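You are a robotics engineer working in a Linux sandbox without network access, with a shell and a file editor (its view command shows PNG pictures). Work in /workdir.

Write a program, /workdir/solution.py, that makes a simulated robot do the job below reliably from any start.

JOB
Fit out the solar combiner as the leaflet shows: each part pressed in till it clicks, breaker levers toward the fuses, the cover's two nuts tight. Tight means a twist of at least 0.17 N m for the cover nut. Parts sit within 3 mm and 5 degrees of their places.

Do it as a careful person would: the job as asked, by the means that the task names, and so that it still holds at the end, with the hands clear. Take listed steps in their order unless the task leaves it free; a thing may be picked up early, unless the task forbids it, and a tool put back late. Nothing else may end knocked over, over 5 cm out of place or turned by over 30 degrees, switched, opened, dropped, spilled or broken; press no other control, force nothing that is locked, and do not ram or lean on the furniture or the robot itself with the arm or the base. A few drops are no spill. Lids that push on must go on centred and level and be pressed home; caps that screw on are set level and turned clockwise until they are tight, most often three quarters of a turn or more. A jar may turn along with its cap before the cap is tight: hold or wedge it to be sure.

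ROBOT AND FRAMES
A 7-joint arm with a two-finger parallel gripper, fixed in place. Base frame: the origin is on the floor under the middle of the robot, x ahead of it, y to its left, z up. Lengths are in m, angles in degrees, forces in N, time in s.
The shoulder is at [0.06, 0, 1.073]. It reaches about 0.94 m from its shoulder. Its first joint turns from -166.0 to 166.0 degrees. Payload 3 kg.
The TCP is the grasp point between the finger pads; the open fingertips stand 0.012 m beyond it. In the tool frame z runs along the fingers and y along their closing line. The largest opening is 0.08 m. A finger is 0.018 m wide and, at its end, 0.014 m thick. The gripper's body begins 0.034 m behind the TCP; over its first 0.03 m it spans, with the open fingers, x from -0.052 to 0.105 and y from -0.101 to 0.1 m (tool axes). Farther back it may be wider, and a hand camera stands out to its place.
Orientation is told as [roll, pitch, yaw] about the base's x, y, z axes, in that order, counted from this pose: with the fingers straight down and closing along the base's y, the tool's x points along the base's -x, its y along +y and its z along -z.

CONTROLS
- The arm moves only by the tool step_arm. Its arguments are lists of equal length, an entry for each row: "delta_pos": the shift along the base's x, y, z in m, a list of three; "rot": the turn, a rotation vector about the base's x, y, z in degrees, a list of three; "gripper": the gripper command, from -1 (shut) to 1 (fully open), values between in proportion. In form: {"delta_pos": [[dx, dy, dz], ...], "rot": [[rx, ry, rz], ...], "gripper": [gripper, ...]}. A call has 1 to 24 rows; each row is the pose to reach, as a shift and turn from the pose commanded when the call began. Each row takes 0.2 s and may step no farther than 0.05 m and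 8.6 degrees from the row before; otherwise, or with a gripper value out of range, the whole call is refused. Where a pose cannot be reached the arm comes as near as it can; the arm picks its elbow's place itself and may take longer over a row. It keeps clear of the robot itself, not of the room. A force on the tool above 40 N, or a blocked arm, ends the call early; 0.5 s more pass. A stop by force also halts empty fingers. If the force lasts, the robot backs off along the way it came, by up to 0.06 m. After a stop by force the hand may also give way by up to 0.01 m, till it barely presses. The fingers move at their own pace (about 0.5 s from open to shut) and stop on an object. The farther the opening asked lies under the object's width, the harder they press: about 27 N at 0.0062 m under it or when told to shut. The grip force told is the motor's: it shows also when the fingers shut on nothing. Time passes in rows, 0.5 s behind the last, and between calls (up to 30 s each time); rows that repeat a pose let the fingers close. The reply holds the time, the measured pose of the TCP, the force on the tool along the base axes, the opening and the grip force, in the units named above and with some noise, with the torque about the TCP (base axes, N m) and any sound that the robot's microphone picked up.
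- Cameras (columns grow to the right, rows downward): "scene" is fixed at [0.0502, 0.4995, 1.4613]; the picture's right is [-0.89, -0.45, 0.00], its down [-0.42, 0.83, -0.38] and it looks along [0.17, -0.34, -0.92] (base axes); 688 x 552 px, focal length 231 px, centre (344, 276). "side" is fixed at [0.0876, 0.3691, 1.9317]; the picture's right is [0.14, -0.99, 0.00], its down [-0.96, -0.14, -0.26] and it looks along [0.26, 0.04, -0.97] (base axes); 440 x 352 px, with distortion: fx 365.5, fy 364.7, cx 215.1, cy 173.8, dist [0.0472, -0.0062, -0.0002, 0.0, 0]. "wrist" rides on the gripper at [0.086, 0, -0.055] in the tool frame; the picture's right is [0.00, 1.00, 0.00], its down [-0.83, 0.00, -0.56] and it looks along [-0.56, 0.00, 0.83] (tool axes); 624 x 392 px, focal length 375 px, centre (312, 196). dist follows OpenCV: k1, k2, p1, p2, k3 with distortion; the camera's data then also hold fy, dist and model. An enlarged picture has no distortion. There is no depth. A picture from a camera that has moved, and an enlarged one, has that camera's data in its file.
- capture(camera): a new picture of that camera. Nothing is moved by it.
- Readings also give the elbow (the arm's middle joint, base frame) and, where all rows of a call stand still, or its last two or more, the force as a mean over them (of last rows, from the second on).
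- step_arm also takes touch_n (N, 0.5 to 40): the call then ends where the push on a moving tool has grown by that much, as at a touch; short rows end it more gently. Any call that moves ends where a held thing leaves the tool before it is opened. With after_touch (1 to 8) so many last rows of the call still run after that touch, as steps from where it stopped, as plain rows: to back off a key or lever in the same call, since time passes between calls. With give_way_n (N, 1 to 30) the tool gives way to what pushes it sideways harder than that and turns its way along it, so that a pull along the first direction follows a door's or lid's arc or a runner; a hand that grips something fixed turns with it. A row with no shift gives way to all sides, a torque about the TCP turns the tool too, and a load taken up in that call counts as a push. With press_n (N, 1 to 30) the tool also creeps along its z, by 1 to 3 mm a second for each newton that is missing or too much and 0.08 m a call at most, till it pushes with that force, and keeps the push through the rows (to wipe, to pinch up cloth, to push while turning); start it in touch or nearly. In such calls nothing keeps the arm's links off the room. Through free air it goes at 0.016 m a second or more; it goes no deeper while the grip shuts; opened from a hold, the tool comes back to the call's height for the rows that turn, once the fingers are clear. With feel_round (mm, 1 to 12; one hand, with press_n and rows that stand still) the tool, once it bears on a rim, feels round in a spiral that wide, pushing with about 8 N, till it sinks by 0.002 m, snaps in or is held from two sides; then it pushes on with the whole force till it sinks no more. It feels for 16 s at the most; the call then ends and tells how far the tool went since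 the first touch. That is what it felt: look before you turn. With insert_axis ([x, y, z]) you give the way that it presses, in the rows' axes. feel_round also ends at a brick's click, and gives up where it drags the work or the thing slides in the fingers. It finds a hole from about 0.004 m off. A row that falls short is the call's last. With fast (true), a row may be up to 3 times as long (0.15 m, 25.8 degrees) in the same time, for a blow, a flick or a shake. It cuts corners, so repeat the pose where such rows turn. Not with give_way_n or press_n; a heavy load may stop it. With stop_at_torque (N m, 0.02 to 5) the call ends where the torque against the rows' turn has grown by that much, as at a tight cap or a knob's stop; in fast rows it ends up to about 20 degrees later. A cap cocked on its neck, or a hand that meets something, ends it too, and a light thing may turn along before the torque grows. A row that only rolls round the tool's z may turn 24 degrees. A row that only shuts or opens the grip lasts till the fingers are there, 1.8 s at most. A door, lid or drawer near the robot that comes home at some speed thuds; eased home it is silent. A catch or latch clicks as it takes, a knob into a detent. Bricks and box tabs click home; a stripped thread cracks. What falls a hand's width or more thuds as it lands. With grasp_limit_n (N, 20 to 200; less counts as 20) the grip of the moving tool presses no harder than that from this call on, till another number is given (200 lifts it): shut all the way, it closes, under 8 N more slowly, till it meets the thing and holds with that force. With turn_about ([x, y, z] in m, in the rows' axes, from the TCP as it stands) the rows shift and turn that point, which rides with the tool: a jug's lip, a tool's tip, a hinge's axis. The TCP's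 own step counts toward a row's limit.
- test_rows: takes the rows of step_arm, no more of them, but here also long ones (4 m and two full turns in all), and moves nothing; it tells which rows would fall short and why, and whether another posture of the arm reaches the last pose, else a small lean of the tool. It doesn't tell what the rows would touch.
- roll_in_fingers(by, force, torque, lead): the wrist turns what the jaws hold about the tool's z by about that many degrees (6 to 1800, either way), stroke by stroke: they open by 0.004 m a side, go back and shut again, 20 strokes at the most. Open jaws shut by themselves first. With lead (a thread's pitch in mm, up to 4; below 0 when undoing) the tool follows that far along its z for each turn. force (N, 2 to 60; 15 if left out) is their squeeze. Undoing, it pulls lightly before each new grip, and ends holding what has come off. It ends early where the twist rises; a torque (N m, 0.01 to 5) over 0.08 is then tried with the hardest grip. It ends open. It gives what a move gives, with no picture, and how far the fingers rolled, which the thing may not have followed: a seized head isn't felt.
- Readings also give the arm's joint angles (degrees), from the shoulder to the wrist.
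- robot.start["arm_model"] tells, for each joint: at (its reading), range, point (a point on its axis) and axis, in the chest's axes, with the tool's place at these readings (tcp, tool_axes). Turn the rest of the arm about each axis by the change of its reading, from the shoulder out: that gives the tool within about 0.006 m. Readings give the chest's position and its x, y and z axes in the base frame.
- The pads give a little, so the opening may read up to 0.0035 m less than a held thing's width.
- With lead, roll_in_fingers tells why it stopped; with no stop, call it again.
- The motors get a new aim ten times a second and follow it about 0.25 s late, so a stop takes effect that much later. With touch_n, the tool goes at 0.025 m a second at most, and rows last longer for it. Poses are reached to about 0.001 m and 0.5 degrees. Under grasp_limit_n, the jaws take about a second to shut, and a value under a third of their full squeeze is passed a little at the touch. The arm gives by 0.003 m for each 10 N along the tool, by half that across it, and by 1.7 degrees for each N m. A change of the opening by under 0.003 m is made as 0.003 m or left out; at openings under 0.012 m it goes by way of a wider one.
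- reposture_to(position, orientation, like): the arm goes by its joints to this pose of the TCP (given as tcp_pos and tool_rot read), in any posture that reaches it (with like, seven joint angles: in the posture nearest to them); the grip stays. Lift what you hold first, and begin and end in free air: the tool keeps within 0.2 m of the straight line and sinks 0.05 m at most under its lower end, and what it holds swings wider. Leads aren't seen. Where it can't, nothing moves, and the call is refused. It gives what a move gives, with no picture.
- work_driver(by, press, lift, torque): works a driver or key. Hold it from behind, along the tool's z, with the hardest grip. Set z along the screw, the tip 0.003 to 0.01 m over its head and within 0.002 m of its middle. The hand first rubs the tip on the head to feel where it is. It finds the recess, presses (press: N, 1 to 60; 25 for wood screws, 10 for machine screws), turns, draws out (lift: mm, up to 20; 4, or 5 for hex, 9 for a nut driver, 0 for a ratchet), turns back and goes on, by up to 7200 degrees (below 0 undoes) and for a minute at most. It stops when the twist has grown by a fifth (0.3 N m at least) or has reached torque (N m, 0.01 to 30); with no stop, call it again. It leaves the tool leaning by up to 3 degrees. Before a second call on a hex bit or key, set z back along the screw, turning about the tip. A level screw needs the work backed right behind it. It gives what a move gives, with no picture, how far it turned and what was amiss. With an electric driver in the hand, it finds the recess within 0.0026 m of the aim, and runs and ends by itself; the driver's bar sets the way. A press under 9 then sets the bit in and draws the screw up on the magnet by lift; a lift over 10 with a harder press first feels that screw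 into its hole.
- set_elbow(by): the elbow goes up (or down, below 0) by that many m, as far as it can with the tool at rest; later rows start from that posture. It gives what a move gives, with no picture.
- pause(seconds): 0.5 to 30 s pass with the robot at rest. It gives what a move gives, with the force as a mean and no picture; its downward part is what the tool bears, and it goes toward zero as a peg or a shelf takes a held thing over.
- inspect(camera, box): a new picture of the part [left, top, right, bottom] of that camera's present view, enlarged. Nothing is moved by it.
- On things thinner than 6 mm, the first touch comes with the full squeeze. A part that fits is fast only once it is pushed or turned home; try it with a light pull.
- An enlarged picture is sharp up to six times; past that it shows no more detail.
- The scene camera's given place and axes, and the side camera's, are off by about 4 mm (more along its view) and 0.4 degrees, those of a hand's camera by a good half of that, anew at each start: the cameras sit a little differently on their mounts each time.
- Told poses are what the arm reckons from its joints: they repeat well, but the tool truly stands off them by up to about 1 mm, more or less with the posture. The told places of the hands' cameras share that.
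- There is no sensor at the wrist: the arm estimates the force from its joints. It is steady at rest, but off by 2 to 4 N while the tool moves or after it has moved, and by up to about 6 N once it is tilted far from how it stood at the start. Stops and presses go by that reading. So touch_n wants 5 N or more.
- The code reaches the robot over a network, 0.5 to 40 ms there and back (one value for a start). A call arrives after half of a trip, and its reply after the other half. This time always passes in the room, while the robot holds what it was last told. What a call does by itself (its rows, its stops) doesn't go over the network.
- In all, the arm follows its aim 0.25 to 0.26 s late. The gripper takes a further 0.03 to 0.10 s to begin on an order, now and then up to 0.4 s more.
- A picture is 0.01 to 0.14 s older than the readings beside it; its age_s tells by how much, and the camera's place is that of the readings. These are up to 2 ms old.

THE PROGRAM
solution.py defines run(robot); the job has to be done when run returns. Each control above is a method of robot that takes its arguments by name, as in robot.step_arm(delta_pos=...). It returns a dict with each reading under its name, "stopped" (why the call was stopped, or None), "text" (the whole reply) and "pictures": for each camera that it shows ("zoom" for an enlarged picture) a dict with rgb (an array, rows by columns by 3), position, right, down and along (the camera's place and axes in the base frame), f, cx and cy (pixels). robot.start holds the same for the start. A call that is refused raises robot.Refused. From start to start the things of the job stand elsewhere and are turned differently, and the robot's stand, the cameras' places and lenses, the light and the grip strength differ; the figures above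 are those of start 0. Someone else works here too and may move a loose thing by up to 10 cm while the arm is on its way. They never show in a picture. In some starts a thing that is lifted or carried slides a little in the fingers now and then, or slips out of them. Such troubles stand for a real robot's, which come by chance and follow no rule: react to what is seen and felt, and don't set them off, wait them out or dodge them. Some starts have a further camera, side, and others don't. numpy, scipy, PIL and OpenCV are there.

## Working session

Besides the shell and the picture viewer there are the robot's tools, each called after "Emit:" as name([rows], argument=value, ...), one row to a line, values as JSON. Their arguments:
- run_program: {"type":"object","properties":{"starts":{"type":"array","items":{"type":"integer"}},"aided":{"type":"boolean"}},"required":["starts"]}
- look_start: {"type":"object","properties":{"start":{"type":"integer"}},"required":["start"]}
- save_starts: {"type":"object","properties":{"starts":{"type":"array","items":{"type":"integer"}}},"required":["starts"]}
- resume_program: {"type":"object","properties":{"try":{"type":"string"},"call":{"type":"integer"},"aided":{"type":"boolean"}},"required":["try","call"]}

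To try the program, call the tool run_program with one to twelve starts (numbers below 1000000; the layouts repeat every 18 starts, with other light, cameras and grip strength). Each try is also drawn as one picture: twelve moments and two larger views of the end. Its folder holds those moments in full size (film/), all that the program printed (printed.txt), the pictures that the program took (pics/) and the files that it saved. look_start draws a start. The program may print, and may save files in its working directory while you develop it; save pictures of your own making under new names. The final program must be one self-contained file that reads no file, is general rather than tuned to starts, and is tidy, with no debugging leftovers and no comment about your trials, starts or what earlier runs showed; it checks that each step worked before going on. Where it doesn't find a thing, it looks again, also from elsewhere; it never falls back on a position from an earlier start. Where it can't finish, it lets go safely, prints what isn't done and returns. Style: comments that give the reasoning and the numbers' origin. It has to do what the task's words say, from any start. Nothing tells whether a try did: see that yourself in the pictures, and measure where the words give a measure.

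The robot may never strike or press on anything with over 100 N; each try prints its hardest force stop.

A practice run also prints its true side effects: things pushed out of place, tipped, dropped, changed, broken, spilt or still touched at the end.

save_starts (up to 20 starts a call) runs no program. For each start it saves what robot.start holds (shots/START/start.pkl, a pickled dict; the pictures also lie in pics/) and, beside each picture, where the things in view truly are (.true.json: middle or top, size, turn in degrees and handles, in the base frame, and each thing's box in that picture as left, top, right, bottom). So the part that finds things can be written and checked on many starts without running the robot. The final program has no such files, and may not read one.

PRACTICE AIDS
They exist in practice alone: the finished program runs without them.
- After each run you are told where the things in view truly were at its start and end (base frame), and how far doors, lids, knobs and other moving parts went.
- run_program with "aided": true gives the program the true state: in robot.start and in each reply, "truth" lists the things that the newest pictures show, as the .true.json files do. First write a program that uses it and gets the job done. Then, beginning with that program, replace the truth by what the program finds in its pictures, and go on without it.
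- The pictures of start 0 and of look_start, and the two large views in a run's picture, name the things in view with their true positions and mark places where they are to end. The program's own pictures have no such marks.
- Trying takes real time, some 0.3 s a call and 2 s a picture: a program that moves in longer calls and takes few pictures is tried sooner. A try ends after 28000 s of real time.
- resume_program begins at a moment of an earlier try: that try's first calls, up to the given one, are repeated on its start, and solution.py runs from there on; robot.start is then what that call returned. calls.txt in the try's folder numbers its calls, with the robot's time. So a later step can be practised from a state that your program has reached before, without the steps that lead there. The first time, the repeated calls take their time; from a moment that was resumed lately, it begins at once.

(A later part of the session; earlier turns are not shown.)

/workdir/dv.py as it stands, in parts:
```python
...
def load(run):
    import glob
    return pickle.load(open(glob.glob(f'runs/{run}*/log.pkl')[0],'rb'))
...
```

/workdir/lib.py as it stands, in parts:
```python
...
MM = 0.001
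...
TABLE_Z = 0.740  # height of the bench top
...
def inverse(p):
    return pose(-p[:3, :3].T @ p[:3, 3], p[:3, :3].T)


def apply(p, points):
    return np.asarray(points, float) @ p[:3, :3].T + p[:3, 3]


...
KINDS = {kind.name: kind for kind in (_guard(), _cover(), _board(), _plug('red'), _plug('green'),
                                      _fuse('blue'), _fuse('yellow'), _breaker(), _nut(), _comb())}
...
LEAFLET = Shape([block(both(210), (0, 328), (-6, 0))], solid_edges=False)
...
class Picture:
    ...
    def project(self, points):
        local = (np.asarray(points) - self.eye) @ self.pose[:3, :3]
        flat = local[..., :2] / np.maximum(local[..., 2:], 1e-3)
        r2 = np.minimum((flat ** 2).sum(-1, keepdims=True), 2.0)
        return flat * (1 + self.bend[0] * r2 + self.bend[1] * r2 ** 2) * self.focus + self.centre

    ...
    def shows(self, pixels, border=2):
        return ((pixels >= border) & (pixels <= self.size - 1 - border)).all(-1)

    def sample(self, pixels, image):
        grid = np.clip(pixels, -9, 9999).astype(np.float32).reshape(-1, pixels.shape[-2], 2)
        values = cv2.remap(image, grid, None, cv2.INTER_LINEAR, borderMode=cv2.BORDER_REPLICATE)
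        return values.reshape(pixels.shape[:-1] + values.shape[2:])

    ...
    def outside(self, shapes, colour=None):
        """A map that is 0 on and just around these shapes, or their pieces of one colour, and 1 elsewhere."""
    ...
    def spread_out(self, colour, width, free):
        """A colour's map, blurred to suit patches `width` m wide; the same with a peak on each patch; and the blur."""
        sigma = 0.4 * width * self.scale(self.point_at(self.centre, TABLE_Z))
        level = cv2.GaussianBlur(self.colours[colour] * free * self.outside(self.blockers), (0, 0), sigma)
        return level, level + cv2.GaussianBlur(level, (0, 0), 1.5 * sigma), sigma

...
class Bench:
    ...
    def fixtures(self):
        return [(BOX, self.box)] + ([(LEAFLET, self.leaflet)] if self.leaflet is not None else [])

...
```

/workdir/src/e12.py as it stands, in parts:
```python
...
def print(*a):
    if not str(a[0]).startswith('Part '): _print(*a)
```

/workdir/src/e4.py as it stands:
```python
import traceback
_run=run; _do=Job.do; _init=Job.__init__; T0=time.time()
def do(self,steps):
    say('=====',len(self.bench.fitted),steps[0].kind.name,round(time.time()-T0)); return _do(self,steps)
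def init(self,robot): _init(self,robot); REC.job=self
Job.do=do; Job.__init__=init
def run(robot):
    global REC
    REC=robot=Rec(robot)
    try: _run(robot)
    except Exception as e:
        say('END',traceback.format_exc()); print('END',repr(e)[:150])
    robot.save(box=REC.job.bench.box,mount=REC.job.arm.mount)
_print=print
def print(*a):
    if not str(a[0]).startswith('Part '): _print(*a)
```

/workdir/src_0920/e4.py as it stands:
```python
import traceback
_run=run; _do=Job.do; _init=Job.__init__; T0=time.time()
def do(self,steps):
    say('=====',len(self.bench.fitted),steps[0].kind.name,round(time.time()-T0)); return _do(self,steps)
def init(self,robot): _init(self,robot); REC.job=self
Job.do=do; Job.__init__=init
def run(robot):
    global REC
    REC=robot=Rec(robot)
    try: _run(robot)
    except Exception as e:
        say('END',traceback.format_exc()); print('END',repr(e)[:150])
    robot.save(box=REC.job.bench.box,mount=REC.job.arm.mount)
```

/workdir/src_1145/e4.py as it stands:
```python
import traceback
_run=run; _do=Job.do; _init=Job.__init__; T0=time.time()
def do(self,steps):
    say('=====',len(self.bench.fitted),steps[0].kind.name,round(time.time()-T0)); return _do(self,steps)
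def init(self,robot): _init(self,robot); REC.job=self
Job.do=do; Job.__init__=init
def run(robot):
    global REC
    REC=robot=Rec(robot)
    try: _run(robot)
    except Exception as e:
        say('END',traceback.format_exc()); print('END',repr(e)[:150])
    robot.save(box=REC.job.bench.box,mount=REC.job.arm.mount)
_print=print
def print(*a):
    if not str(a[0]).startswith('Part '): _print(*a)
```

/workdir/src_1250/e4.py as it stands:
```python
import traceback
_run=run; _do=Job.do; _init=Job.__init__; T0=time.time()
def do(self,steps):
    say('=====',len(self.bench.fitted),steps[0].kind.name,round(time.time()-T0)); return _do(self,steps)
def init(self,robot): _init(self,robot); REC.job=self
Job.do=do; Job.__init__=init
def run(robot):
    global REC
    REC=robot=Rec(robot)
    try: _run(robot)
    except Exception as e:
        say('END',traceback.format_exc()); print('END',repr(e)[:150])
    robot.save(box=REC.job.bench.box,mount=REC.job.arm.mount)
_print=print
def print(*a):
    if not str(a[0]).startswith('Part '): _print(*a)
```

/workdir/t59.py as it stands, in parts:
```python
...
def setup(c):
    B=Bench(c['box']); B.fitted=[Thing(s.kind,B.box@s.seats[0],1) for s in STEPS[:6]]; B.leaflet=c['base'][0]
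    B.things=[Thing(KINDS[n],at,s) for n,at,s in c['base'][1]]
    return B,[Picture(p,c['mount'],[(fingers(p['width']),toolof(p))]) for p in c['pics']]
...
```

```bash
cd /workdir && cat > t60.py <<'E'
from t59 import *
K=KINDS['comb bar']
def blobs(self, kind, pictures, place, V):
    across, up = np.arange(-0.15, 0.15, 0.004), TABLE_Z + np.arange(0.004, 0.16, 0.004)
    grid = np.stack(np.meshgrid(place[0] + across, place[1] + across, up), -1).reshape(len(across), -1, 3)
    inside = self.fixtures() + [(t.kind.shape, t.at) for t in self.fitted]
    loose = [(t.kind.shape, t.at) for t in self.things if t.sure and t.kind.name != 'fuse board']
    if 'b' in V: loose+=[(t.kind.bulk, t.at) for t in self.things if t.kind.name in('fuse board','fuse guard')]
    if 'l' in V: loose+=[(LEAFLET,self.leaflet)]
    if 'p' in V: loose+=[(t.kind.shape,t.at) for t in self.fitted]
    votes = 0
    for p in pictures:
        _, height, _ = p.spread_out(*kind.glint, p.outside(inside, kind.glint[0]) * p.outside(loose))
        pixels = p.project(grid)
        votes = votes + np.sqrt(p.sample(pixels, height).clip(0) / 2) * p.shows(pixels) / len(pictures)
    grid, votes, found = grid.reshape(-1, 3), votes.ravel(), []
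    while votes.max() > 0.2 and len(found) < 5:
        found.append((grid[votes.argmax()],votes.max()))
        votes = votes * (np.linalg.norm((grid - found[-1][0]) * (1, 1, 0.4), axis=1) > 0.012 + kind.glint[1])
    return found
if __name__=='__main__':
  C=pickle.load(open('hunts.pkl','rb'))
  for c in C:
    B,P=setup(c); S=blobs(B,K,P,c['place'],sys.argv[1])
    print(c['run'][:3],c['last'],[round(float(t.score),2) for t in B.things if t.kind.name=='fuse board'],' '.join('%d(%d)%s'%(np.linalg.norm(s-c['c'])/MM,v*100,'' if np.linalg.norm(s-c['c'])<.03 or k>1 else '@%d,%d,%d'%tuple(apply(inverse(B.box),s)/MM)) for k,(s,v) in enumerate(S)))
E
time python3 t60.py b
```

```text
046 29 [0.73] 77(59)@16,-34,19 41(59)@-45,-34,19 52(59) 83(57) 19(57)
046 59 [0.73] 264(99)@-56,268,35 254(98)@-68,257,51 281(98) 271(97) 276(94)
047 14 [0.71] 14(76) 24(73) 150(73) 25(71) 156(70)
047 21 [0.71] 142(99)@-160,256,35 141(98)@-171,245,51 128(96) 14(82) 130(79)
047 184 [0.71] 137(94)@-154,255,27 157(87)@-179,263,27 13(84) 29(81) 27(72)
047 205 [0.71] 159(100)@-182,-3,3 145(100)@-171,8,19 148(100) 134(100) 143(100)
047 211 [0.71] 159(100)@-175,-1,43 199(100)@-206,-27,55 180(100) 192(100) 162(100)
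047 229 [0.71] 20(90) 10(90) 26(89) 66(59) 69(59)
047 241 [0.71] 22(90) 16(90) 25(84) 45(65) 23(62)
048 40 [0.59] 12(88) 21(87) 26(84) 115(65) 28(63)
048 46 [0.59] 11(91) 21(90) 25(88) 40(58) 40(57)
048 70 [0.59] 12(72) 81(60)@14,-33,15 64(59) 21(58) 57(57)
048 77 [0.59] 71(55)@17,-40,27 101(54)@-14,-40,27 73(52) 54(51) 13(50)
048 91 [0.59] 81(56)@15,-36,19 109(54)@-16,-35,19 62(52) 15(51) 20(49)
048 105 [0.59] 85(56)@14,-36,19 112(53)@-17,-36,19 66(49) 71(45) 143(43)
048 129 [0.59] 10(89) 21(88) 24(86) 45(84) 72(81)
048 135 [0.59] 24(88) 12(86) 104(80) 23(78) 56(78)
048 142 [0.59] 12(92) 24(91) 24(91) 73(82) 52(81)
048 148 [0.59] 8(92) 22(91) 23(90) 41(75) 41(73)
048 212 [0.59] 22(90) 10(88) 27(88) 44(82) 82(82)
048 218 [0.59] 18(90) 25(89) 7(89) 110(78) 78(76)
045 8 [0.72] 21(80) 153(73)@15,-68,19 16(71) 146(62) 20(60)
044 77 [0.74] 23(78) 152(68)@14,-67,19 152(68) 162(60) 135(56)
044 80 [0.74] 121(72)@-48,-35,23 154(65)@-48,-69,23 117(65) 29(64) 10(63)
037 71 [0.68] 171(99)@78,233,31 163(99)@95,233,35 187(98) 179(98) 158(97)
037 77 [0.68] 150(98)@88,209,55 148(90)@79,195,67 150(86) 27(72) 26(68)
037 96 [0.68] 153(99)@86,232,31 147(99)@78,218,47 138(96) 158(94) 135(93)
037 99 [0.68] 10(77) 193(74)@15,-35,19 169(72) 21(70) 26(69)
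037 111 [0.68] 139(99)@89,229,35 137(99)@80,215,51 18(89) 14(88) 140(87)
real	0m6.491s
user	0m6.113s
sys	0m0.400s
```

```bash
cd /workdir && ls && cat final.sh build.sh && wc -l src/*
```

```text
ba.py
ba2.py
ba3.py
boxes0.pkl
build.sh
cal.pkl
ds.py
dv.py
ed1.py
ed10.py
ed11.py
ed12.py
ed13.py
ed14.py
ed15.py
ed16.py
ed17.py
ed18.py
ed19.py
ed2.py
ed20.py
ed21.py
ed22.py
ed23.py
ed3.py
ed4.py
ed5.py
ed6.py
ed7.py
ed8.py
ed9.py
final.sh
final_0945.py
found0.pkl
found17.pkl
fp.py
fv.py
fw.py
grips.pkl
gv.py
hunts.pkl
lib.py
mont.py
o.prof
o1.txt
o2.txt
pics
pv.py
q12.pkl
runs
rv.py
samples016.pkl
shots
sm.sh
sn.py
solution.py
src
src_0640
src_0830
src_0920
src_1145
src_1250
start0
sub.py
t1.py
t10.py
t11.py
t12.py
t13.py
t14.py
t15.py
t16.py
t17.py
t18.py
t19.py
t2.py
t20.py
t21.py
t22.py
t23.py
t24.py
t25.py
t26.py
t27.py
t28.py
t29.py
t3.py
t30.py
t31.py
t32.py
t33.py
t34.py
t35.py
t36.py
t37.py
t38.py
t39.py
t4.py
t40.py
t41.py
t42.py
t43.py
t44.py
t45.py
t46.py
t47.py
t48.py
t49.py
t5.py
t50.py
t51.py
t52.py
t53.py
t54.py
t55.py
t56.py
t57.py
t58.py
t59.py
t6.py
t60.py
t7.py
t8.py
t9.py
td.py
tf.sh
tq.sh
tr.sh
truth.py
ts.sh
tune.py
tune2.py
v
x9.pkl
#!/bin/sh
# the self-contained program, without development lines
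cd /workdir
cat src/[a-w]_*.py | grep -v '# dev$' > solution.py
python3 -c "import ast;ast.parse(open('solution.py').read())"
python3 -m pyflakes solution.py 2>/dev/null; wc -l solution.py; awk 'length>125' solution.py | wc -l
#!/bin/sh
# lib.py: library only (offline use); solution.py: library + extra files given
cd /workdir
cat src/[a-w]_*.py > lib.py
cat src/[a-w]_*.py "$@" > solution.py
python3 -c "import ast;ast.parse(open('solution.py').read())"
    97 src/a_head.py
   104 src/b_kin.py
   131 src/c_shape.py
   207 src/d_models.py
    13 src/e1.py
    19 src/e10.py
    10 src/e11.py
    32 src/e12.py
    26 src/e2.py
    18 src/e3.py
    16 src/e4.py
    47 src/e5.py
    13 src/e6.py
    40 src/e7.py
     9 src/e8.py
    17 src/e9.py
   237 src/e_vision.py
   132 src/f_fit.py
   196 src/g_arm.py
   270 src/h_bench.py
   463 src/i_plan.py
   663 src/j_job.py
    19 src/k_run.py
    47 src/x_base.py
    44 src/x_dev.py
  2870 total
```

```bash
cd /workdir && cat src/h_bench.py && cat t60.py && cat t59.py
```

```text
# ---------------------------------------------------------------- what is where

# The bench in the box's frame (mm), a little generously; a wall stands past its right end and its rear.
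BENCH_X, BENCH_Y = both(610), (-280, 450)
WALLS = Shape([block((620, 700), both(900), (0, 900)), block(both(900), (450, 530), (0, 900))], solid_edges=False)
# A score is the share of a thing's edges that the pictures bear out. Shade and glare may take away nearly half.
GONE, LIKELY, CLEAR, SURE = 0.15, 0.35, 0.54, 0.62
CONFIRMED = 0.45  # the score that a part needs in a close picture before it is taken
WHOLE = 0.85  # the share of its edges from which on a thing counts as fully in view


def belies_guard(picture, at, blockers):
    """Whether a picture shows the guard the other way up. Its outline would be the same, but not its handle."""
    sight = picture.eye - at[:3, 3]
    facing = sight @ at[:3, 2] / np.linalg.norm(sight)
    shown = at if facing > 0 else at @ shift(z=GUARD_TOP * MM) @ turn('y', 180)
    if abs(facing) < 0.5 or picture.share_seen(GUARD_HANDLE, shown, blockers) < 0.7:
        return False
    return (fit(GUARD_HANDLE, shown, [picture], (1,) * 6, 2.0, blockers=blockers)[1] > 0.3) != (facing > 0)


class Thing:
    """A loose thing. `score` tells how well the pictures bore it out."""

    def __init__(self, kind, at, score):
        self.kind, self.at, self.score = kind, at, score
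        self.top_known = 'plug' not in kind.name  # a plug's outline is the same either way up
        self.placed = False  # whether the robot put it there
        self.propped = False  # whether it was found to lie on something other than the bench or the board
        self.view = None  # the last close picture of it
        self.trusted = False  # whether it has ever shown clearly; deep shade may hide it later

    @property
    def sure(self):
        return self.score > (CONFIRMED if self.placed or self.propped else SURE)

    @property
    def middle(self):
        return apply(self.at, self.kind.shape.middle)


class Bench:
    """The box, the leaflet, the loose things and the parts already fitted."""

    def __init__(self, box):
        self.box, self.leaflet = box, None
        self.things, self.fitted = [], []

    def is_loose(self, kind):
        return not kind.holds or any(step.kind is kind for step in STEPS[len(self.fitted):])

    def fixtures(self):
        return [(BOX, self.box)] + ([(LEAFLET, self.leaflet)] if self.leaflet is not None else [])

    def obstacles(self, besides=None):
        others = [(t.kind.bulk, t.at) for t in self.things + self.fitted if t is not besides]
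        return self.fixtures() + [(WALLS, self.box)] + others

    def blockers(self, besides=None):
        """What may hide something. The board is too low for that, and the fuses lie on it."""
        return self.fixtures() + [(t.kind.shape, t.at) for t in self.things + self.fitted
                                  if t is not besides and t.kind.name != 'fuse board']

    def near(self, at, shapes, within=0.2):
        return [(shape, where) for shape, where in shapes
                if np.linalg.norm(apply(where, shape.middle) - at[:3, 3]) < shape.radius + within]

    def in_box(self, point):
        return (np.abs(apply(inverse(self.box), point)[:2]) < BOX_HALF + 2 * MM).all()

    def on_bench(self, point):
        x, y, _ = apply(inverse(self.box), point) / MM
        return BENCH_X[0] < x < BENCH_X[1] and BENCH_Y[0] < y < BENCH_Y[1]

    def floor_at(self, point, kind):
        """The height of what a thing would lie on there, or None off the bench and in the box."""
        if self.in_box(point) or not self.on_bench(point):
            return None
        for board in [t for t in self.things if t.kind.name == 'fuse board' and kind.shape.radius < 0.05]:
            if (np.abs(apply(inverse(board.at), point)[:2]) < board.kind.shape.high[:2]).all():
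                return TABLE_Z + BOARD_TOP * MM
        return TABLE_Z

    def measure(self, kind, at, pictures, besides=None, reach=3.0, freedom=ON_BENCH, least=0.55, credit=0.0):
        """Fits a thing in the pictures that show most of it. Returns its pose and score, or None if none shows `least`.

        credit: how far its colour is taken for granted, since glare may blot it out.
        """
        blockers = self.near(at, self.blockers(besides))
        shares = [p.share_seen(kind.shape, at, blockers) for p in pictures]
        if max(shares) < (WHOLE if kind.name == 'fuse board' else least):  # its ribs look like its ends
            return None
        pictures = [p for p, share in zip(pictures, shares) if share >= min(least, 0.55)]
        found, quality = fit(kind.shape, at, pictures, freedom, reach, blockers=blockers)
        at = kind.unspun(found, at)
        if kind.name == 'fuse guard' and all(belies_guard(p, at, blockers) for p in pictures):
            return at, 0.0
        colour = max(float(p.colour_match(kind.shape, at, blockers=blockers)[0]) for p in pictures)
        # Print and glare take up some of every colour. A part of an outline is easier to match than the whole.
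        return at, quality * np.clip(colour / 0.65, credit, 1.0) * min(1.0, max(shares) + 1 - WHOLE)

    def remeasure(self, thing, pictures, least=0.55, credit=0.0):
        kind = thing.kind
        at = thing.at if thing.propped else kind.levelled(thing.at, self.floor_at(thing.middle, kind) or TABLE_Z)
        return self.measure(kind, at, pictures, thing, least=least, credit=credit)

    def lies_otherwise(self, thing, picture):
        """Checks from two sides that a thing lies as high, level and upright as was thought. If not, corrects that."""
        kind, pictures, sight = thing.kind, [thing.view, picture], thing.view.eye - thing.middle
        usual = self.remeasure(thing, pictures)
        if usual is None or usual[1] > 0.7:
            return False
        starts = [pose(sight / sight[2] * up * MM) @ thing.at for up in (-8, 0, 8, 16)]
        finds = []
        for at, score in filter(None, [self.measure(kind, at, pictures, thing, 3.0, TUMBLED) for at in starts]):
            change = np.abs(apply(at - usual[0], kind.shape.corners)[:, 2]).max()
            if lowest(kind.shape, at) > -3 * MM and change > 3 * MM and score > usual[1] + 0.1:
                finds.append((at, score))
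        if kind.round:  # from one side, a nut looks much the same whichever way it lies
            floor = TABLE_Z + lowest(kind.shape, usual[0])
            for rest, period in kind.rests:
                others = [kind.resting(rest, (*apply(at, kind.shape.middle)[:2], floor), yaw)
                          for at in (starts[1:2] if period else starts[:3]) for yaw in range(0, period or 1, 30)]
                finds += filter(None, [self.measure(kind, at, pictures, thing) for at in others
                                       if at[:3, 2] @ thing.at[:3, 2] < 0.8])
        at, score = max(finds, key=lambda found: found[1], default=usual)
        say('two views', round(usual[1], 2), round(score, 2))  # dev
        if score <= max(CONFIRMED, usual[1]):
            return False
        thing.at, thing.score, thing.propped = at, score, True
        return True

    def explain(self, sign, picture, pixel, pictures):
        """The thing that best explains a patch of colour, or None. Each kind's usual way of lying is tried first."""
        kinds = [kind for kind in KINDS.values() if kind.sign == sign and self.is_loose(kind)]
        ways = [(k, kind, *rest) for kind in kinds for k, rest in enumerate(kind.rests)]
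        best = None
        for _, kind, rest, period in sorted(ways, key=lambda way: way[0]):
            sign_z = apply(kind.resting(rest, (0, 0, 0), 0), kind.sign_at)[2]
            floor = self.floor_at(picture.point_at(pixel, TABLE_Z + sign_z), kind)
            if floor is None:
                continue
            spot = picture.point_at(pixel, floor + sign_z)
            step = min(12.0, np.degrees(5 * MM / kind.shape.radius))  # the ends are then 2.5 mm off at most
            poses = [kind.resting(rest, (0, 0, 0), yaw) for yaw in np.arange(0, period or 1, step)]
            poses = [pose(spot - apply(at, kind.sign_at)) @ at for at in poses]
            for at in picture.likeliest(kind.shape, poses, np.clip(sign[1], 12 * MM, 30 * MM), sign[0]):
                found = self.measure(kind, at, pictures, reach=2.0)
                if found and (best is None or found[1] > best.score):
                    best = Thing(kind, *found)
            if best and best.score > SURE:
                break
        return best

    def search(self, sign, picture, pictures):
        """Explains one picture's patches of a colour. Doubtful finds from other pictures are tried afresh."""
        known = [t for t in self.things if t.sure and (t.kind.sign == sign or t.kind.name != 'fuse board')]
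        known = self.fixtures() + [(t.kind.shape, t.at) for t in known + self.fitted]
        tried, pixels = [], picture.patches(*sign, known)
        while len(tried) < 20:
            pixels = [p for p in pixels if all(np.abs(p - other).max() > 4 for other in tried)]
            if not pixels:
                break
            tried.append(pixels[0])
            thing = self.explain(sign, picture, pixels[0], pictures)
            if thing and thing.score > LIKELY:
                self.add(thing)
                known.append((thing.kind.shape, thing.at))
                pixels = picture.patches(*sign, known)  # the rest of the patch may be a neighbour of the same colour

    def blobs(self, kind, pictures, place):
        """Points near a place at which all these views show a kind's colour, where nothing known has it."""
        across, up = np.arange(-0.15, 0.15, 0.004), TABLE_Z + np.arange(0.004, 0.16, 0.004)
        grid = np.stack(np.meshgrid(place[0] + across, place[1] + across, up), -1).reshape(len(across), -1, 3)
        inside = self.fixtures() + [(t.kind.shape, t.at) for t in self.fitted]
        loose = [(t.kind.shape, t.at) for t in self.things if t.sure and t.kind.name != 'fuse board']
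        votes = 0
        for p in pictures:
            _, height, _ = p.spread_out(*kind.glint, p.outside(inside, kind.glint[0]) * p.outside(loose))
            pixels = p.project(grid)
            votes = votes + np.sqrt(p.sample(pixels, height).clip(0) / 2) * p.shows(pixels) / len(pictures)
        grid, votes, found = grid.reshape(-1, 3), votes.ravel(), []
        for thing in self.fitted:
            if thing.kind.bulk is not thing.kind.shape:  # nothing falls through the clear cover
                votes = votes * (thing.kind.bulk.distance(apply(inverse(thing.at), grid)) > 0)
        while votes.max() > 0.3 and len(found) < 5:
            found.append(grid[votes.argmax()])
            votes = votes * (np.linalg.norm((grid - found[-1]) * (1, 1, 0.4), axis=1) > 0.012 + kind.glint[1])
        return found

    def leads(self, kind, pictures):
        """Places on the bench at which one of these pictures shows a kind's colour that nothing known explains."""
        known = [(t.kind.shape, t.at) for t in self.things + self.fitted if t.sure and t.kind.name != 'fuse board']
        points = [p.point_at(pixel, TABLE_Z + kind.view_height)
                  for p in pictures for pixel in p.patches(*kind.sign, self.fixtures() + known)[:3]]
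        return [point for point in points if self.on_bench(point)]

    def finds_near(self, kind, poses, span, picture, pictures, freedom):
        """The fits to a thing that one picture shows within `span` of one of these poses, where it can lie."""
        fits = [self.measure(kind, at, pictures, reach=4.5, freedom=freedom)
                for at in picture.likeliest(kind.shape, poses, span, kind.sign[0])[:2]]
        return [thing for thing in (Thing(kind, *found) for found in fits if found) if self.can_lie(thing)]

    def can_lie(self, thing):
        """A thing is not inside another, and it rests on something; the leaflet is too steep for that."""
        taken = self.fixtures() + [(t.kind.bulk, t.at) for t in self.fitted]
        taken += [(t.kind.shape, t.at) for t in self.things if t.sure]
        inside = min(shape.distance(apply(inverse(at), [thing.middle]))[0] for shape, at in taken)
        under = [gap(thing.kind.bulk, thing.at, *other) for other in self.obstacles() if other[0] is not LEAFLET]
        return min(inside, thing.middle[2] - TABLE_Z) > 3 * MM and min(lowest(thing.kind.bulk, thing.at), *under) < 0.01

    def hunt(self, kind, pictures, spots):
        """Searches several views for a thing that lies in any way on anything, with its colour at one of the spots."""
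        step, finds = min(12.0, np.degrees(6 * MM / kind.shape.radius)), []
        # On the fitted cover colour is no guide, as what lies under it shows through; so all of its top is searched.
        tops = [apply(t.at, np.array([x, y, COVER_TOP]) * MM) for t in self.fitted if t.kind.name == 'clear cover'
                for x in range(-100, 101, 40) for y in range(-80, 81, 40)]
        for spot, (rest, period), picture in itertools.product(tops, kind.rests, pictures):
            poses = [kind.resting(rest, spot, yaw) for yaw in np.arange(0, period or 1, 2 * step)]
            finds += self.finds_near(kind, poses, 22 * MM, picture, pictures, ON_BENCH)
        for tilts, spot in itertools.product(kind.tumbles(), spots):
            if any(t.score > SURE - 0.04 for t in finds):  # parts of it are mostly hidden or in deep shade
                break
            blockers = self.near(pose(spot), self.blockers())
            around = spot + np.array(list(itertools.product(both(6 * MM), both(6 * MM), [5 * MM])))
            picture = max(pictures, key=lambda p: p.unblocked(around, blockers).mean() + p.scale(spot) * 1e-5)
            for tilt, period in tilts:
                yaws = np.arange(0, period or 1, step)
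                poses = [pose(spot) @ turn('z', yaw) @ tilt @ pose(-kind.glint_at) for yaw in yaws]
                finds += self.finds_near(kind, poses, max(12 * MM, kind.sign[1] / 2), picture, pictures, TUMBLED)
        return max(finds, key=lambda t: t.score, default=None)

    def lacking(self, kind):
        """How many more parts of a kind there have to be than have been fitted or have shown clearly."""
        return ([step.kind for step in STEPS[len(self.fitted):]].count(kind)
                - sum(t.kind is kind and t.score > CLEAR for t in self.things))

    def update(self, pictures):
        """Colour by colour: checks the known things against whole pictures, then looks for what else they show."""
        for sign in dict.fromkeys(kind.sign for kind in KINDS.values() if self.is_loose(kind)):
            doubtful = []
            for thing in [t for t in self.things if t.kind.sign == sign]:
                found = self.remeasure(thing, pictures, WHOLE)
                if found:
                    thing.trusted |= thing.score > CLEAR
                    thing.at, thing.score = found[0] if found[1] > CONFIRMED else thing.at, found[1]
                    if not thing.sure:  # it may have been moved, or be something else
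                        self.things.remove(thing)
                        doubtful.append(thing)
            for picture in pictures:
                self.search(sign, picture, pictures)
            for thing in doubtful:
                if thing.score > (GONE if thing.trusted else LIKELY):
                    self.add(thing)
        # Where all parts of a kind are accounted for, a faint further one is a shadow.
        self.things = [t for t in self.things if t.score > CONFIRMED or not t.kind.holds or self.lacking(t.kind) > 0]

    def add(self, thing):
        """Takes a new find in, unless its place is taken. Dark finds are often shadows, so they give way to all."""
        def overlaps(shape, at):
            return gap(thing.kind.bulk, thing.at, shape, at) < -5 * MM

        there = [t for t in self.things if overlaps(t.kind.bulk, t.at)]
        rivals = [t for t in there if t.kind.sign == thing.kind.sign]
        if thing.kind.sign[0] == 'dark' and there != rivals or any(overlaps(*f) for f in self.fixtures()):
            return
        if all(t.score < thing.score for t in rivals):
            self.things = [t for t in self.things if t not in rivals] + [thing]
from t59 import *
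K=KINDS['comb bar']
def blobs(self, kind, pictures, place, V):
    across, up = np.arange(-0.15, 0.15, 0.004), TABLE_Z + np.arange(0.004, 0.16, 0.004)
    grid = np.stack(np.meshgrid(place[0] + across, place[1] + across, up), -1).reshape(len(across), -1, 3)
    inside = self.fixtures() + [(t.kind.shape, t.at) for t in self.fitted]
    loose = [(t.kind.shape, t.at) for t in self.things if t.sure and t.kind.name != 'fuse board']
    if 'b' in V: loose+=[(t.kind.bulk, t.at) for t in self.things if t.kind.name in('fuse board','fuse guard')]
    if 'l' in V: loose+=[(LEAFLET,self.leaflet)]
    if 'p' in V: loose+=[(t.kind.shape,t.at) for t in self.fitted]
    votes = 0
    for p in pictures:
        _, height, _ = p.spread_out(*kind.glint, p.outside(inside, kind.glint[0]) * p.outside(loose))
        pixels = p.project(grid)
        votes = votes + np.sqrt(p.sample(pixels, height).clip(0) / 2) * p.shows(pixels) / len(pictures)
    grid, votes, found = grid.reshape(-1, 3), votes.ravel(), []
    while votes.max() > 0.2 and len(found) < 5:
        found.append((grid[votes.argmax()],votes.max()))
        votes = votes * (np.linalg.norm((grid - found[-1][0]) * (1, 1, 0.4), axis=1) > 0.012 + kind.glint[1])
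    return found
if __name__=='__main__':
  C=pickle.load(open('hunts.pkl','rb'))
  for c in C:
    B,P=setup(c); S=blobs(B,K,P,c['place'],sys.argv[1])
    print(c['run'][:3],c['last'],[round(float(t.score),2) for t in B.things if t.kind.name=='fuse board'],' '.join('%d(%d)%s'%(np.linalg.norm(s-c['c'])/MM,v*100,'' if np.linalg.norm(s-c['c'])<.03 or k>1 else '@%d,%d,%d'%tuple(apply(inverse(B.box),s)/MM)) for k,(s,v) in enumerate(S)))
from fv import *
from t4 import *
import re
def pic(D,i):
    p=D['pics'][i]; return Picture(p,D['mount'],[(fingers(p['width']),toolof(p))])
def cases():
    out=[]
    for r in ('046_start127','047_start126','048_start131','045_start127','044_start127','044_start129','044_start133','037_start104'):
        D=loadrun(r); seen=[]; last=None; k=6
        for l in open(f'runs/{r}/trace.txt'):
            m=re.search(r'pic (\d+)$',l)
            if m and l[0]=='[': last=int(m[1])
            if l.startswith('## ====='): k=int(l.split()[2])
            if l.startswith('## HUNT comb') and k==6:
                T=[t for t in D['pics'][last]['truth'] if t['name']=='comb bar']
                if not T: continue
                c=np.array(T[0]['centre']); P=[pic(D,i) for i in range(last-2,last+1)]
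                place=P[0].point_at(P[0].centre,TABLE_Z+.03)
                if np.linalg.norm((c-place)[:2])<.14 and sum(np.linalg.norm(c-s)<.01 for s in seen)<2:
                    seen.append(c)
                    B=Bench(D['box']); B.fitted=[Thing(s.kind,B.box@s.seats[0],1) for s in STEPS[:6]]
                    w=[pic(D,i) for i in (range(6) if int(r[:3])>44 else range(3,9))]
                    if len(seen)==1:
                        B.leaflet=spot_leaflet(w,B.box)[1]; B.update(w); base=(B.leaflet,[(t.kind.name,t.at,t.score) for t in B.things if t.kind.name!='comb bar'])
                    out.append(dict(run=r,last=last,c=c,tilt=T[0].get('tilt'),place=place,base=base,box=D['box'],mount=D['mount'],pics=[D['pics'][i] for i in range(last-2,last+1)]))
    pickle.dump(out,open('hunts.pkl','wb')); print(len(out))
def setup(c):
    B=Bench(c['box']); B.fitted=[Thing(s.kind,B.box@s.seats[0],1) for s in STEPS[:6]]; B.leaflet=c['base'][0]
    B.things=[Thing(KINDS[n],at,s) for n,at,s in c['base'][1]]
    return B,[Picture(p,c['mount'],[(fingers(p['width']),toolof(p))]) for p in c['pics']]
if __name__=='__main__':
    if sys.argv[1]=='make': cases()
    K=KINDS['comb bar']
    for c in pickle.load(open('hunts.pkl','rb')):
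        B,P=setup(c); S=B.blobs(K,P,c['place'])
        print(c['run'],c['last'],(apply(inverse(B.box),c['c'])/MM).round().astype(int).tolist(),c['tilt'],[int(np.linalg.norm(s-c['c'])/MM) for s in S])
```

```bash
cd /workdir && ./build.sh src/x_dev.py src/e4.py && python3 t60.py b && echo && python3 t60.py bl && echo && python3 t60.py blp
```

```text
046 29 [0.73] 77(59)@16,-34,19 41(59)@-45,-34,19 52(59) 83(57) 19(57)
046 59 [0.73] 264(99)@-56,268,35 254(98)@-68,257,51 281(98) 271(97) 276(94)
047 14 [0.71] 14(76) 24(73) 150(73) 25(71) 156(70)
047 21 [0.71] 142(99)@-160,256,35 141(98)@-171,245,51 128(96) 14(82) 130(79)
047 184 [0.71] 137(94)@-154,255,27 157(87)@-179,263,27 13(84) 29(81) 27(72)
047 205 [0.71] 159(100)@-182,-3,3 145(100)@-171,8,19 148(100) 134(100) 143(100)
047 211 [0.71] 159(100)@-175,-1,43 199(100)@-206,-27,55 180(100) 192(100) 162(100)
047 229 [0.71] 20(90) 10(90) 26(89) 66(59) 69(59)
047 241 [0.71] 22(90) 16(90) 25(84) 45(65) 23(62)
048 40 [0.59] 12(88) 21(87) 26(84) 115(65) 28(63)
048 46 [0.59] 11(91) 21(90) 25(88) 40(58) 40(57)
048 70 [0.59] 12(72) 81(60)@14,-33,15 64(59) 21(58) 57(57)
048 77 [0.59] 71(55)@17,-40,27 101(54)@-14,-40,27 73(52) 54(51) 13(50)
048 91 [0.59] 81(56)@15,-36,19 109(54)@-16,-35,19 62(52) 15(51) 20(49)
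048 105 [0.59] 85(56)@14,-36,19 112(53)@-17,-36,19 66(49) 71(45) 143(43)
048 129 [0.59] 10(89) 21(88) 24(86) 45(84) 72(81)
048 135 [0.59] 24(88) 12(86) 104(80) 23(78) 56(78)
048 142 [0.59] 12(92) 24(91) 24(91) 73(82) 52(81)
048 148 [0.59] 8(92) 22(91) 23(90) 41(75) 41(73)
048 212 [0.59] 22(90) 10(88) 27(88) 44(82) 82(82)
048 218 [0.59] 18(90) 25(89) 7(89) 110(78) 78(76)
045 8 [0.72] 21(80) 153(73)@15,-68,19 16(71) 146(62) 20(60)
044 77 [0.74] 23(78) 152(68)@14,-67,19 152(68) 162(60) 135(56)
044 80 [0.74] 121(72)@-48,-35,23 154(65)@-48,-69,23 117(65) 29(64) 10(63)
037 71 [0.68] 171(99)@78,233,31 163(99)@95,233,35 187(98) 179(98) 158(97)
037 77 [0.68] 150(98)@88,209,55 148(90)@79,195,67 150(86) 27(72) 26(68)
037 96 [0.68] 153(99)@86,232,31 147(99)@78,218,47 138(96) 158(94) 135(93)
037 99 [0.68] 10(77) 193(74)@15,-35,19 169(72) 21(70) 26(69)
037 111 [0.68] 139(99)@89,229,35 137(99)@80,215,51 18(89) 14(88) 140(87)

046 29 [0.73] 77(59)@16,-34,19 41(59)@-45,-34,19 52(59) 83(57) 19(57)
046 59 [0.73] 29(42) 66(38)@-54,33,95 58(36) 23(33) 39(32)
047 14 [0.71] 14(76) 24(73) 150(73) 25(71) 156(70)
047 21 [0.71] 14(82) 18(79) 26(76) 46(63) 14(57)
047 184 [0.71] 13(84) 29(81) 27(72) 37(69) 16(61)
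047 205 [0.71] 159(100)@-182,-3,3 145(100)@-171,8,19 148(100) 134(100) 143(100)
047 211 [0.71] 159(100)@-175,-1,43 199(100)@-206,-27,55 180(100) 192(100) 162(100)
047 229 [0.71] 20(90) 10(90) 26(89) 66(59) 69(59)
047 241 [0.71] 22(90) 16(90) 25(84) 45(65) 23(62)
048 40 [0.59] 12(88) 21(87) 26(84) 28(63) 25(62)
048 46 [0.59] 11(91) 21(90) 25(88) 40(58) 40(57)
048 70 [0.59] 12(72) 81(60)@14,-33,15 64(59) 21(58) 57(57)
048 77 [0.59] 71(55)@17,-40,27 101(54)@-14,-40,27 73(52) 54(51) 13(50)
048 91 [0.59] 81(56)@15,-36,19 109(54)@-16,-35,19 62(52) 15(51) 20(49)
048 105 [0.59] 85(56)@14,-36,19 112(53)@-17,-36,19 66(49) 71(45) 143(43)
048 129 [0.59] 10(89) 21(88) 24(86) 45(84) 72(81)
048 135 [0.59] 24(88) 12(86) 104(80) 23(78) 56(78)
048 142 [0.59] 12(92) 24(91) 24(91) 73(82) 52(81)
048 148 [0.59] 8(92) 22(91) 23(90) 41(75) 41(73)
048 212 [0.59] 22(90) 10(88) 27(88) 44(82) 82(82)
048 218 [0.59] 18(90) 25(89) 7(89) 110(78) 78(76)
045 8 [0.72] 21(80) 153(73)@15,-68,19 16(71) 146(62) 20(60)
044 77 [0.74] 23(78) 152(68)@14,-67,19 152(68) 162(60) 31(55)
044 80 [0.74] 121(72)@-48,-35,23 154(65)@-48,-69,23 117(65) 29(64) 10(63)
037 71 [0.68] 25(78) 30(75)@180,91,51 203(64) 226(61) 11(50)
037 77 [0.68] 27(72) 26(68) 18(58) 21(52) 27(47)
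037 96 [0.68] 25(76) 26(73) 16(59) 51(45) 14(38)
037 99 [0.68] 10(77) 193(74)@15,-35,19 169(72) 21(70) 26(69)
037 111 [0.68] 18(89) 14(88) 28(77) 43(54) 21(46)

046 29 [0.73] 77(59)@16,-34,19 41(59)@-45,-34,19 52(59) 83(57) 19(57)
046 59 [0.73] 34(26)@-57,2,3
047 14 [0.71] 14(76) 24(73) 150(73) 25(71) 156(70)
047 21 [0.71] 14(82) 18(79) 26(76) 46(63) 14(57)
047 184 [0.71] 13(84) 29(81) 27(72) 37(69) 16(61)
047 205 [0.71] 159(100)@-182,-3,3 145(100)@-171,8,19 148(100) 134(100) 143(100)
047 211 [0.71] 159(100)@-175,-1,43 199(100)@-206,-27,55 180(100) 192(100) 162(100)
047 229 [0.71] 20(90) 10(90) 26(89) 66(59) 69(59)
047 241 [0.71] 22(90) 16(90) 25(84) 45(65) 23(62)
048 40 [0.59] 12(88) 21(87) 26(84) 28(63) 25(62)
048 46 [0.59] 11(91) 21(90) 25(88) 40(58) 40(57)
048 70 [0.59] 12(72) 81(60)@14,-33,15 64(59) 21(58) 57(57)
048 77 [0.59] 71(55)@17,-40,27 101(54)@-14,-40,27 73(52) 54(51) 13(50)
048 91 [0.59] 81(56)@15,-36,19 109(54)@-16,-35,19 62(52) 15(51) 20(49)
048 105 [0.59] 85(56)@14,-36,19 112(53)@-17,-36,19 66(49) 71(45) 143(43)
048 129 [0.59] 10(89) 21(88) 24(86) 45(84) 72(81)
048 135 [0.59] 24(88) 12(86) 104(80) 23(78) 56(78)
048 142 [0.59] 12(92) 24(91) 24(91) 73(82) 52(81)
048 148 [0.59] 8(92) 22(91) 23(90) 41(75) 41(73)
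048 212 [0.59] 22(90) 10(88) 27(88) 44(82) 82(82)
048 218 [0.59] 18(90) 25(89) 7(89) 110(78) 78(76)
045 8 [0.72] 20(75) 153(73)@15,-68,19 15(68) 146(62) 163(60)
044 77 [0.74] 23(69) 152(68)@14,-67,19 152(68) 162(60) 119(53)
044 80 [0.74] 121(72)@-48,-35,23 154(65)@-48,-69,23 117(65) 119(62) 25(60)
037 71 [0.68] 25(78) 30(75)@180,91,51 203(64) 226(61) 11(50)
037 77 [0.68] 27(72) 26(68) 18(58) 21(52) 27(47)
037 96 [0.68] 25(76) 26(73) 16(59) 51(45) 14(38)
037 99 [0.68] 10(77) 193(74)@15,-35,19 169(72) 21(70) 26(69)
037 111 [0.68] 18(89) 14(88) 28(77) 43(54) 21(46)
```

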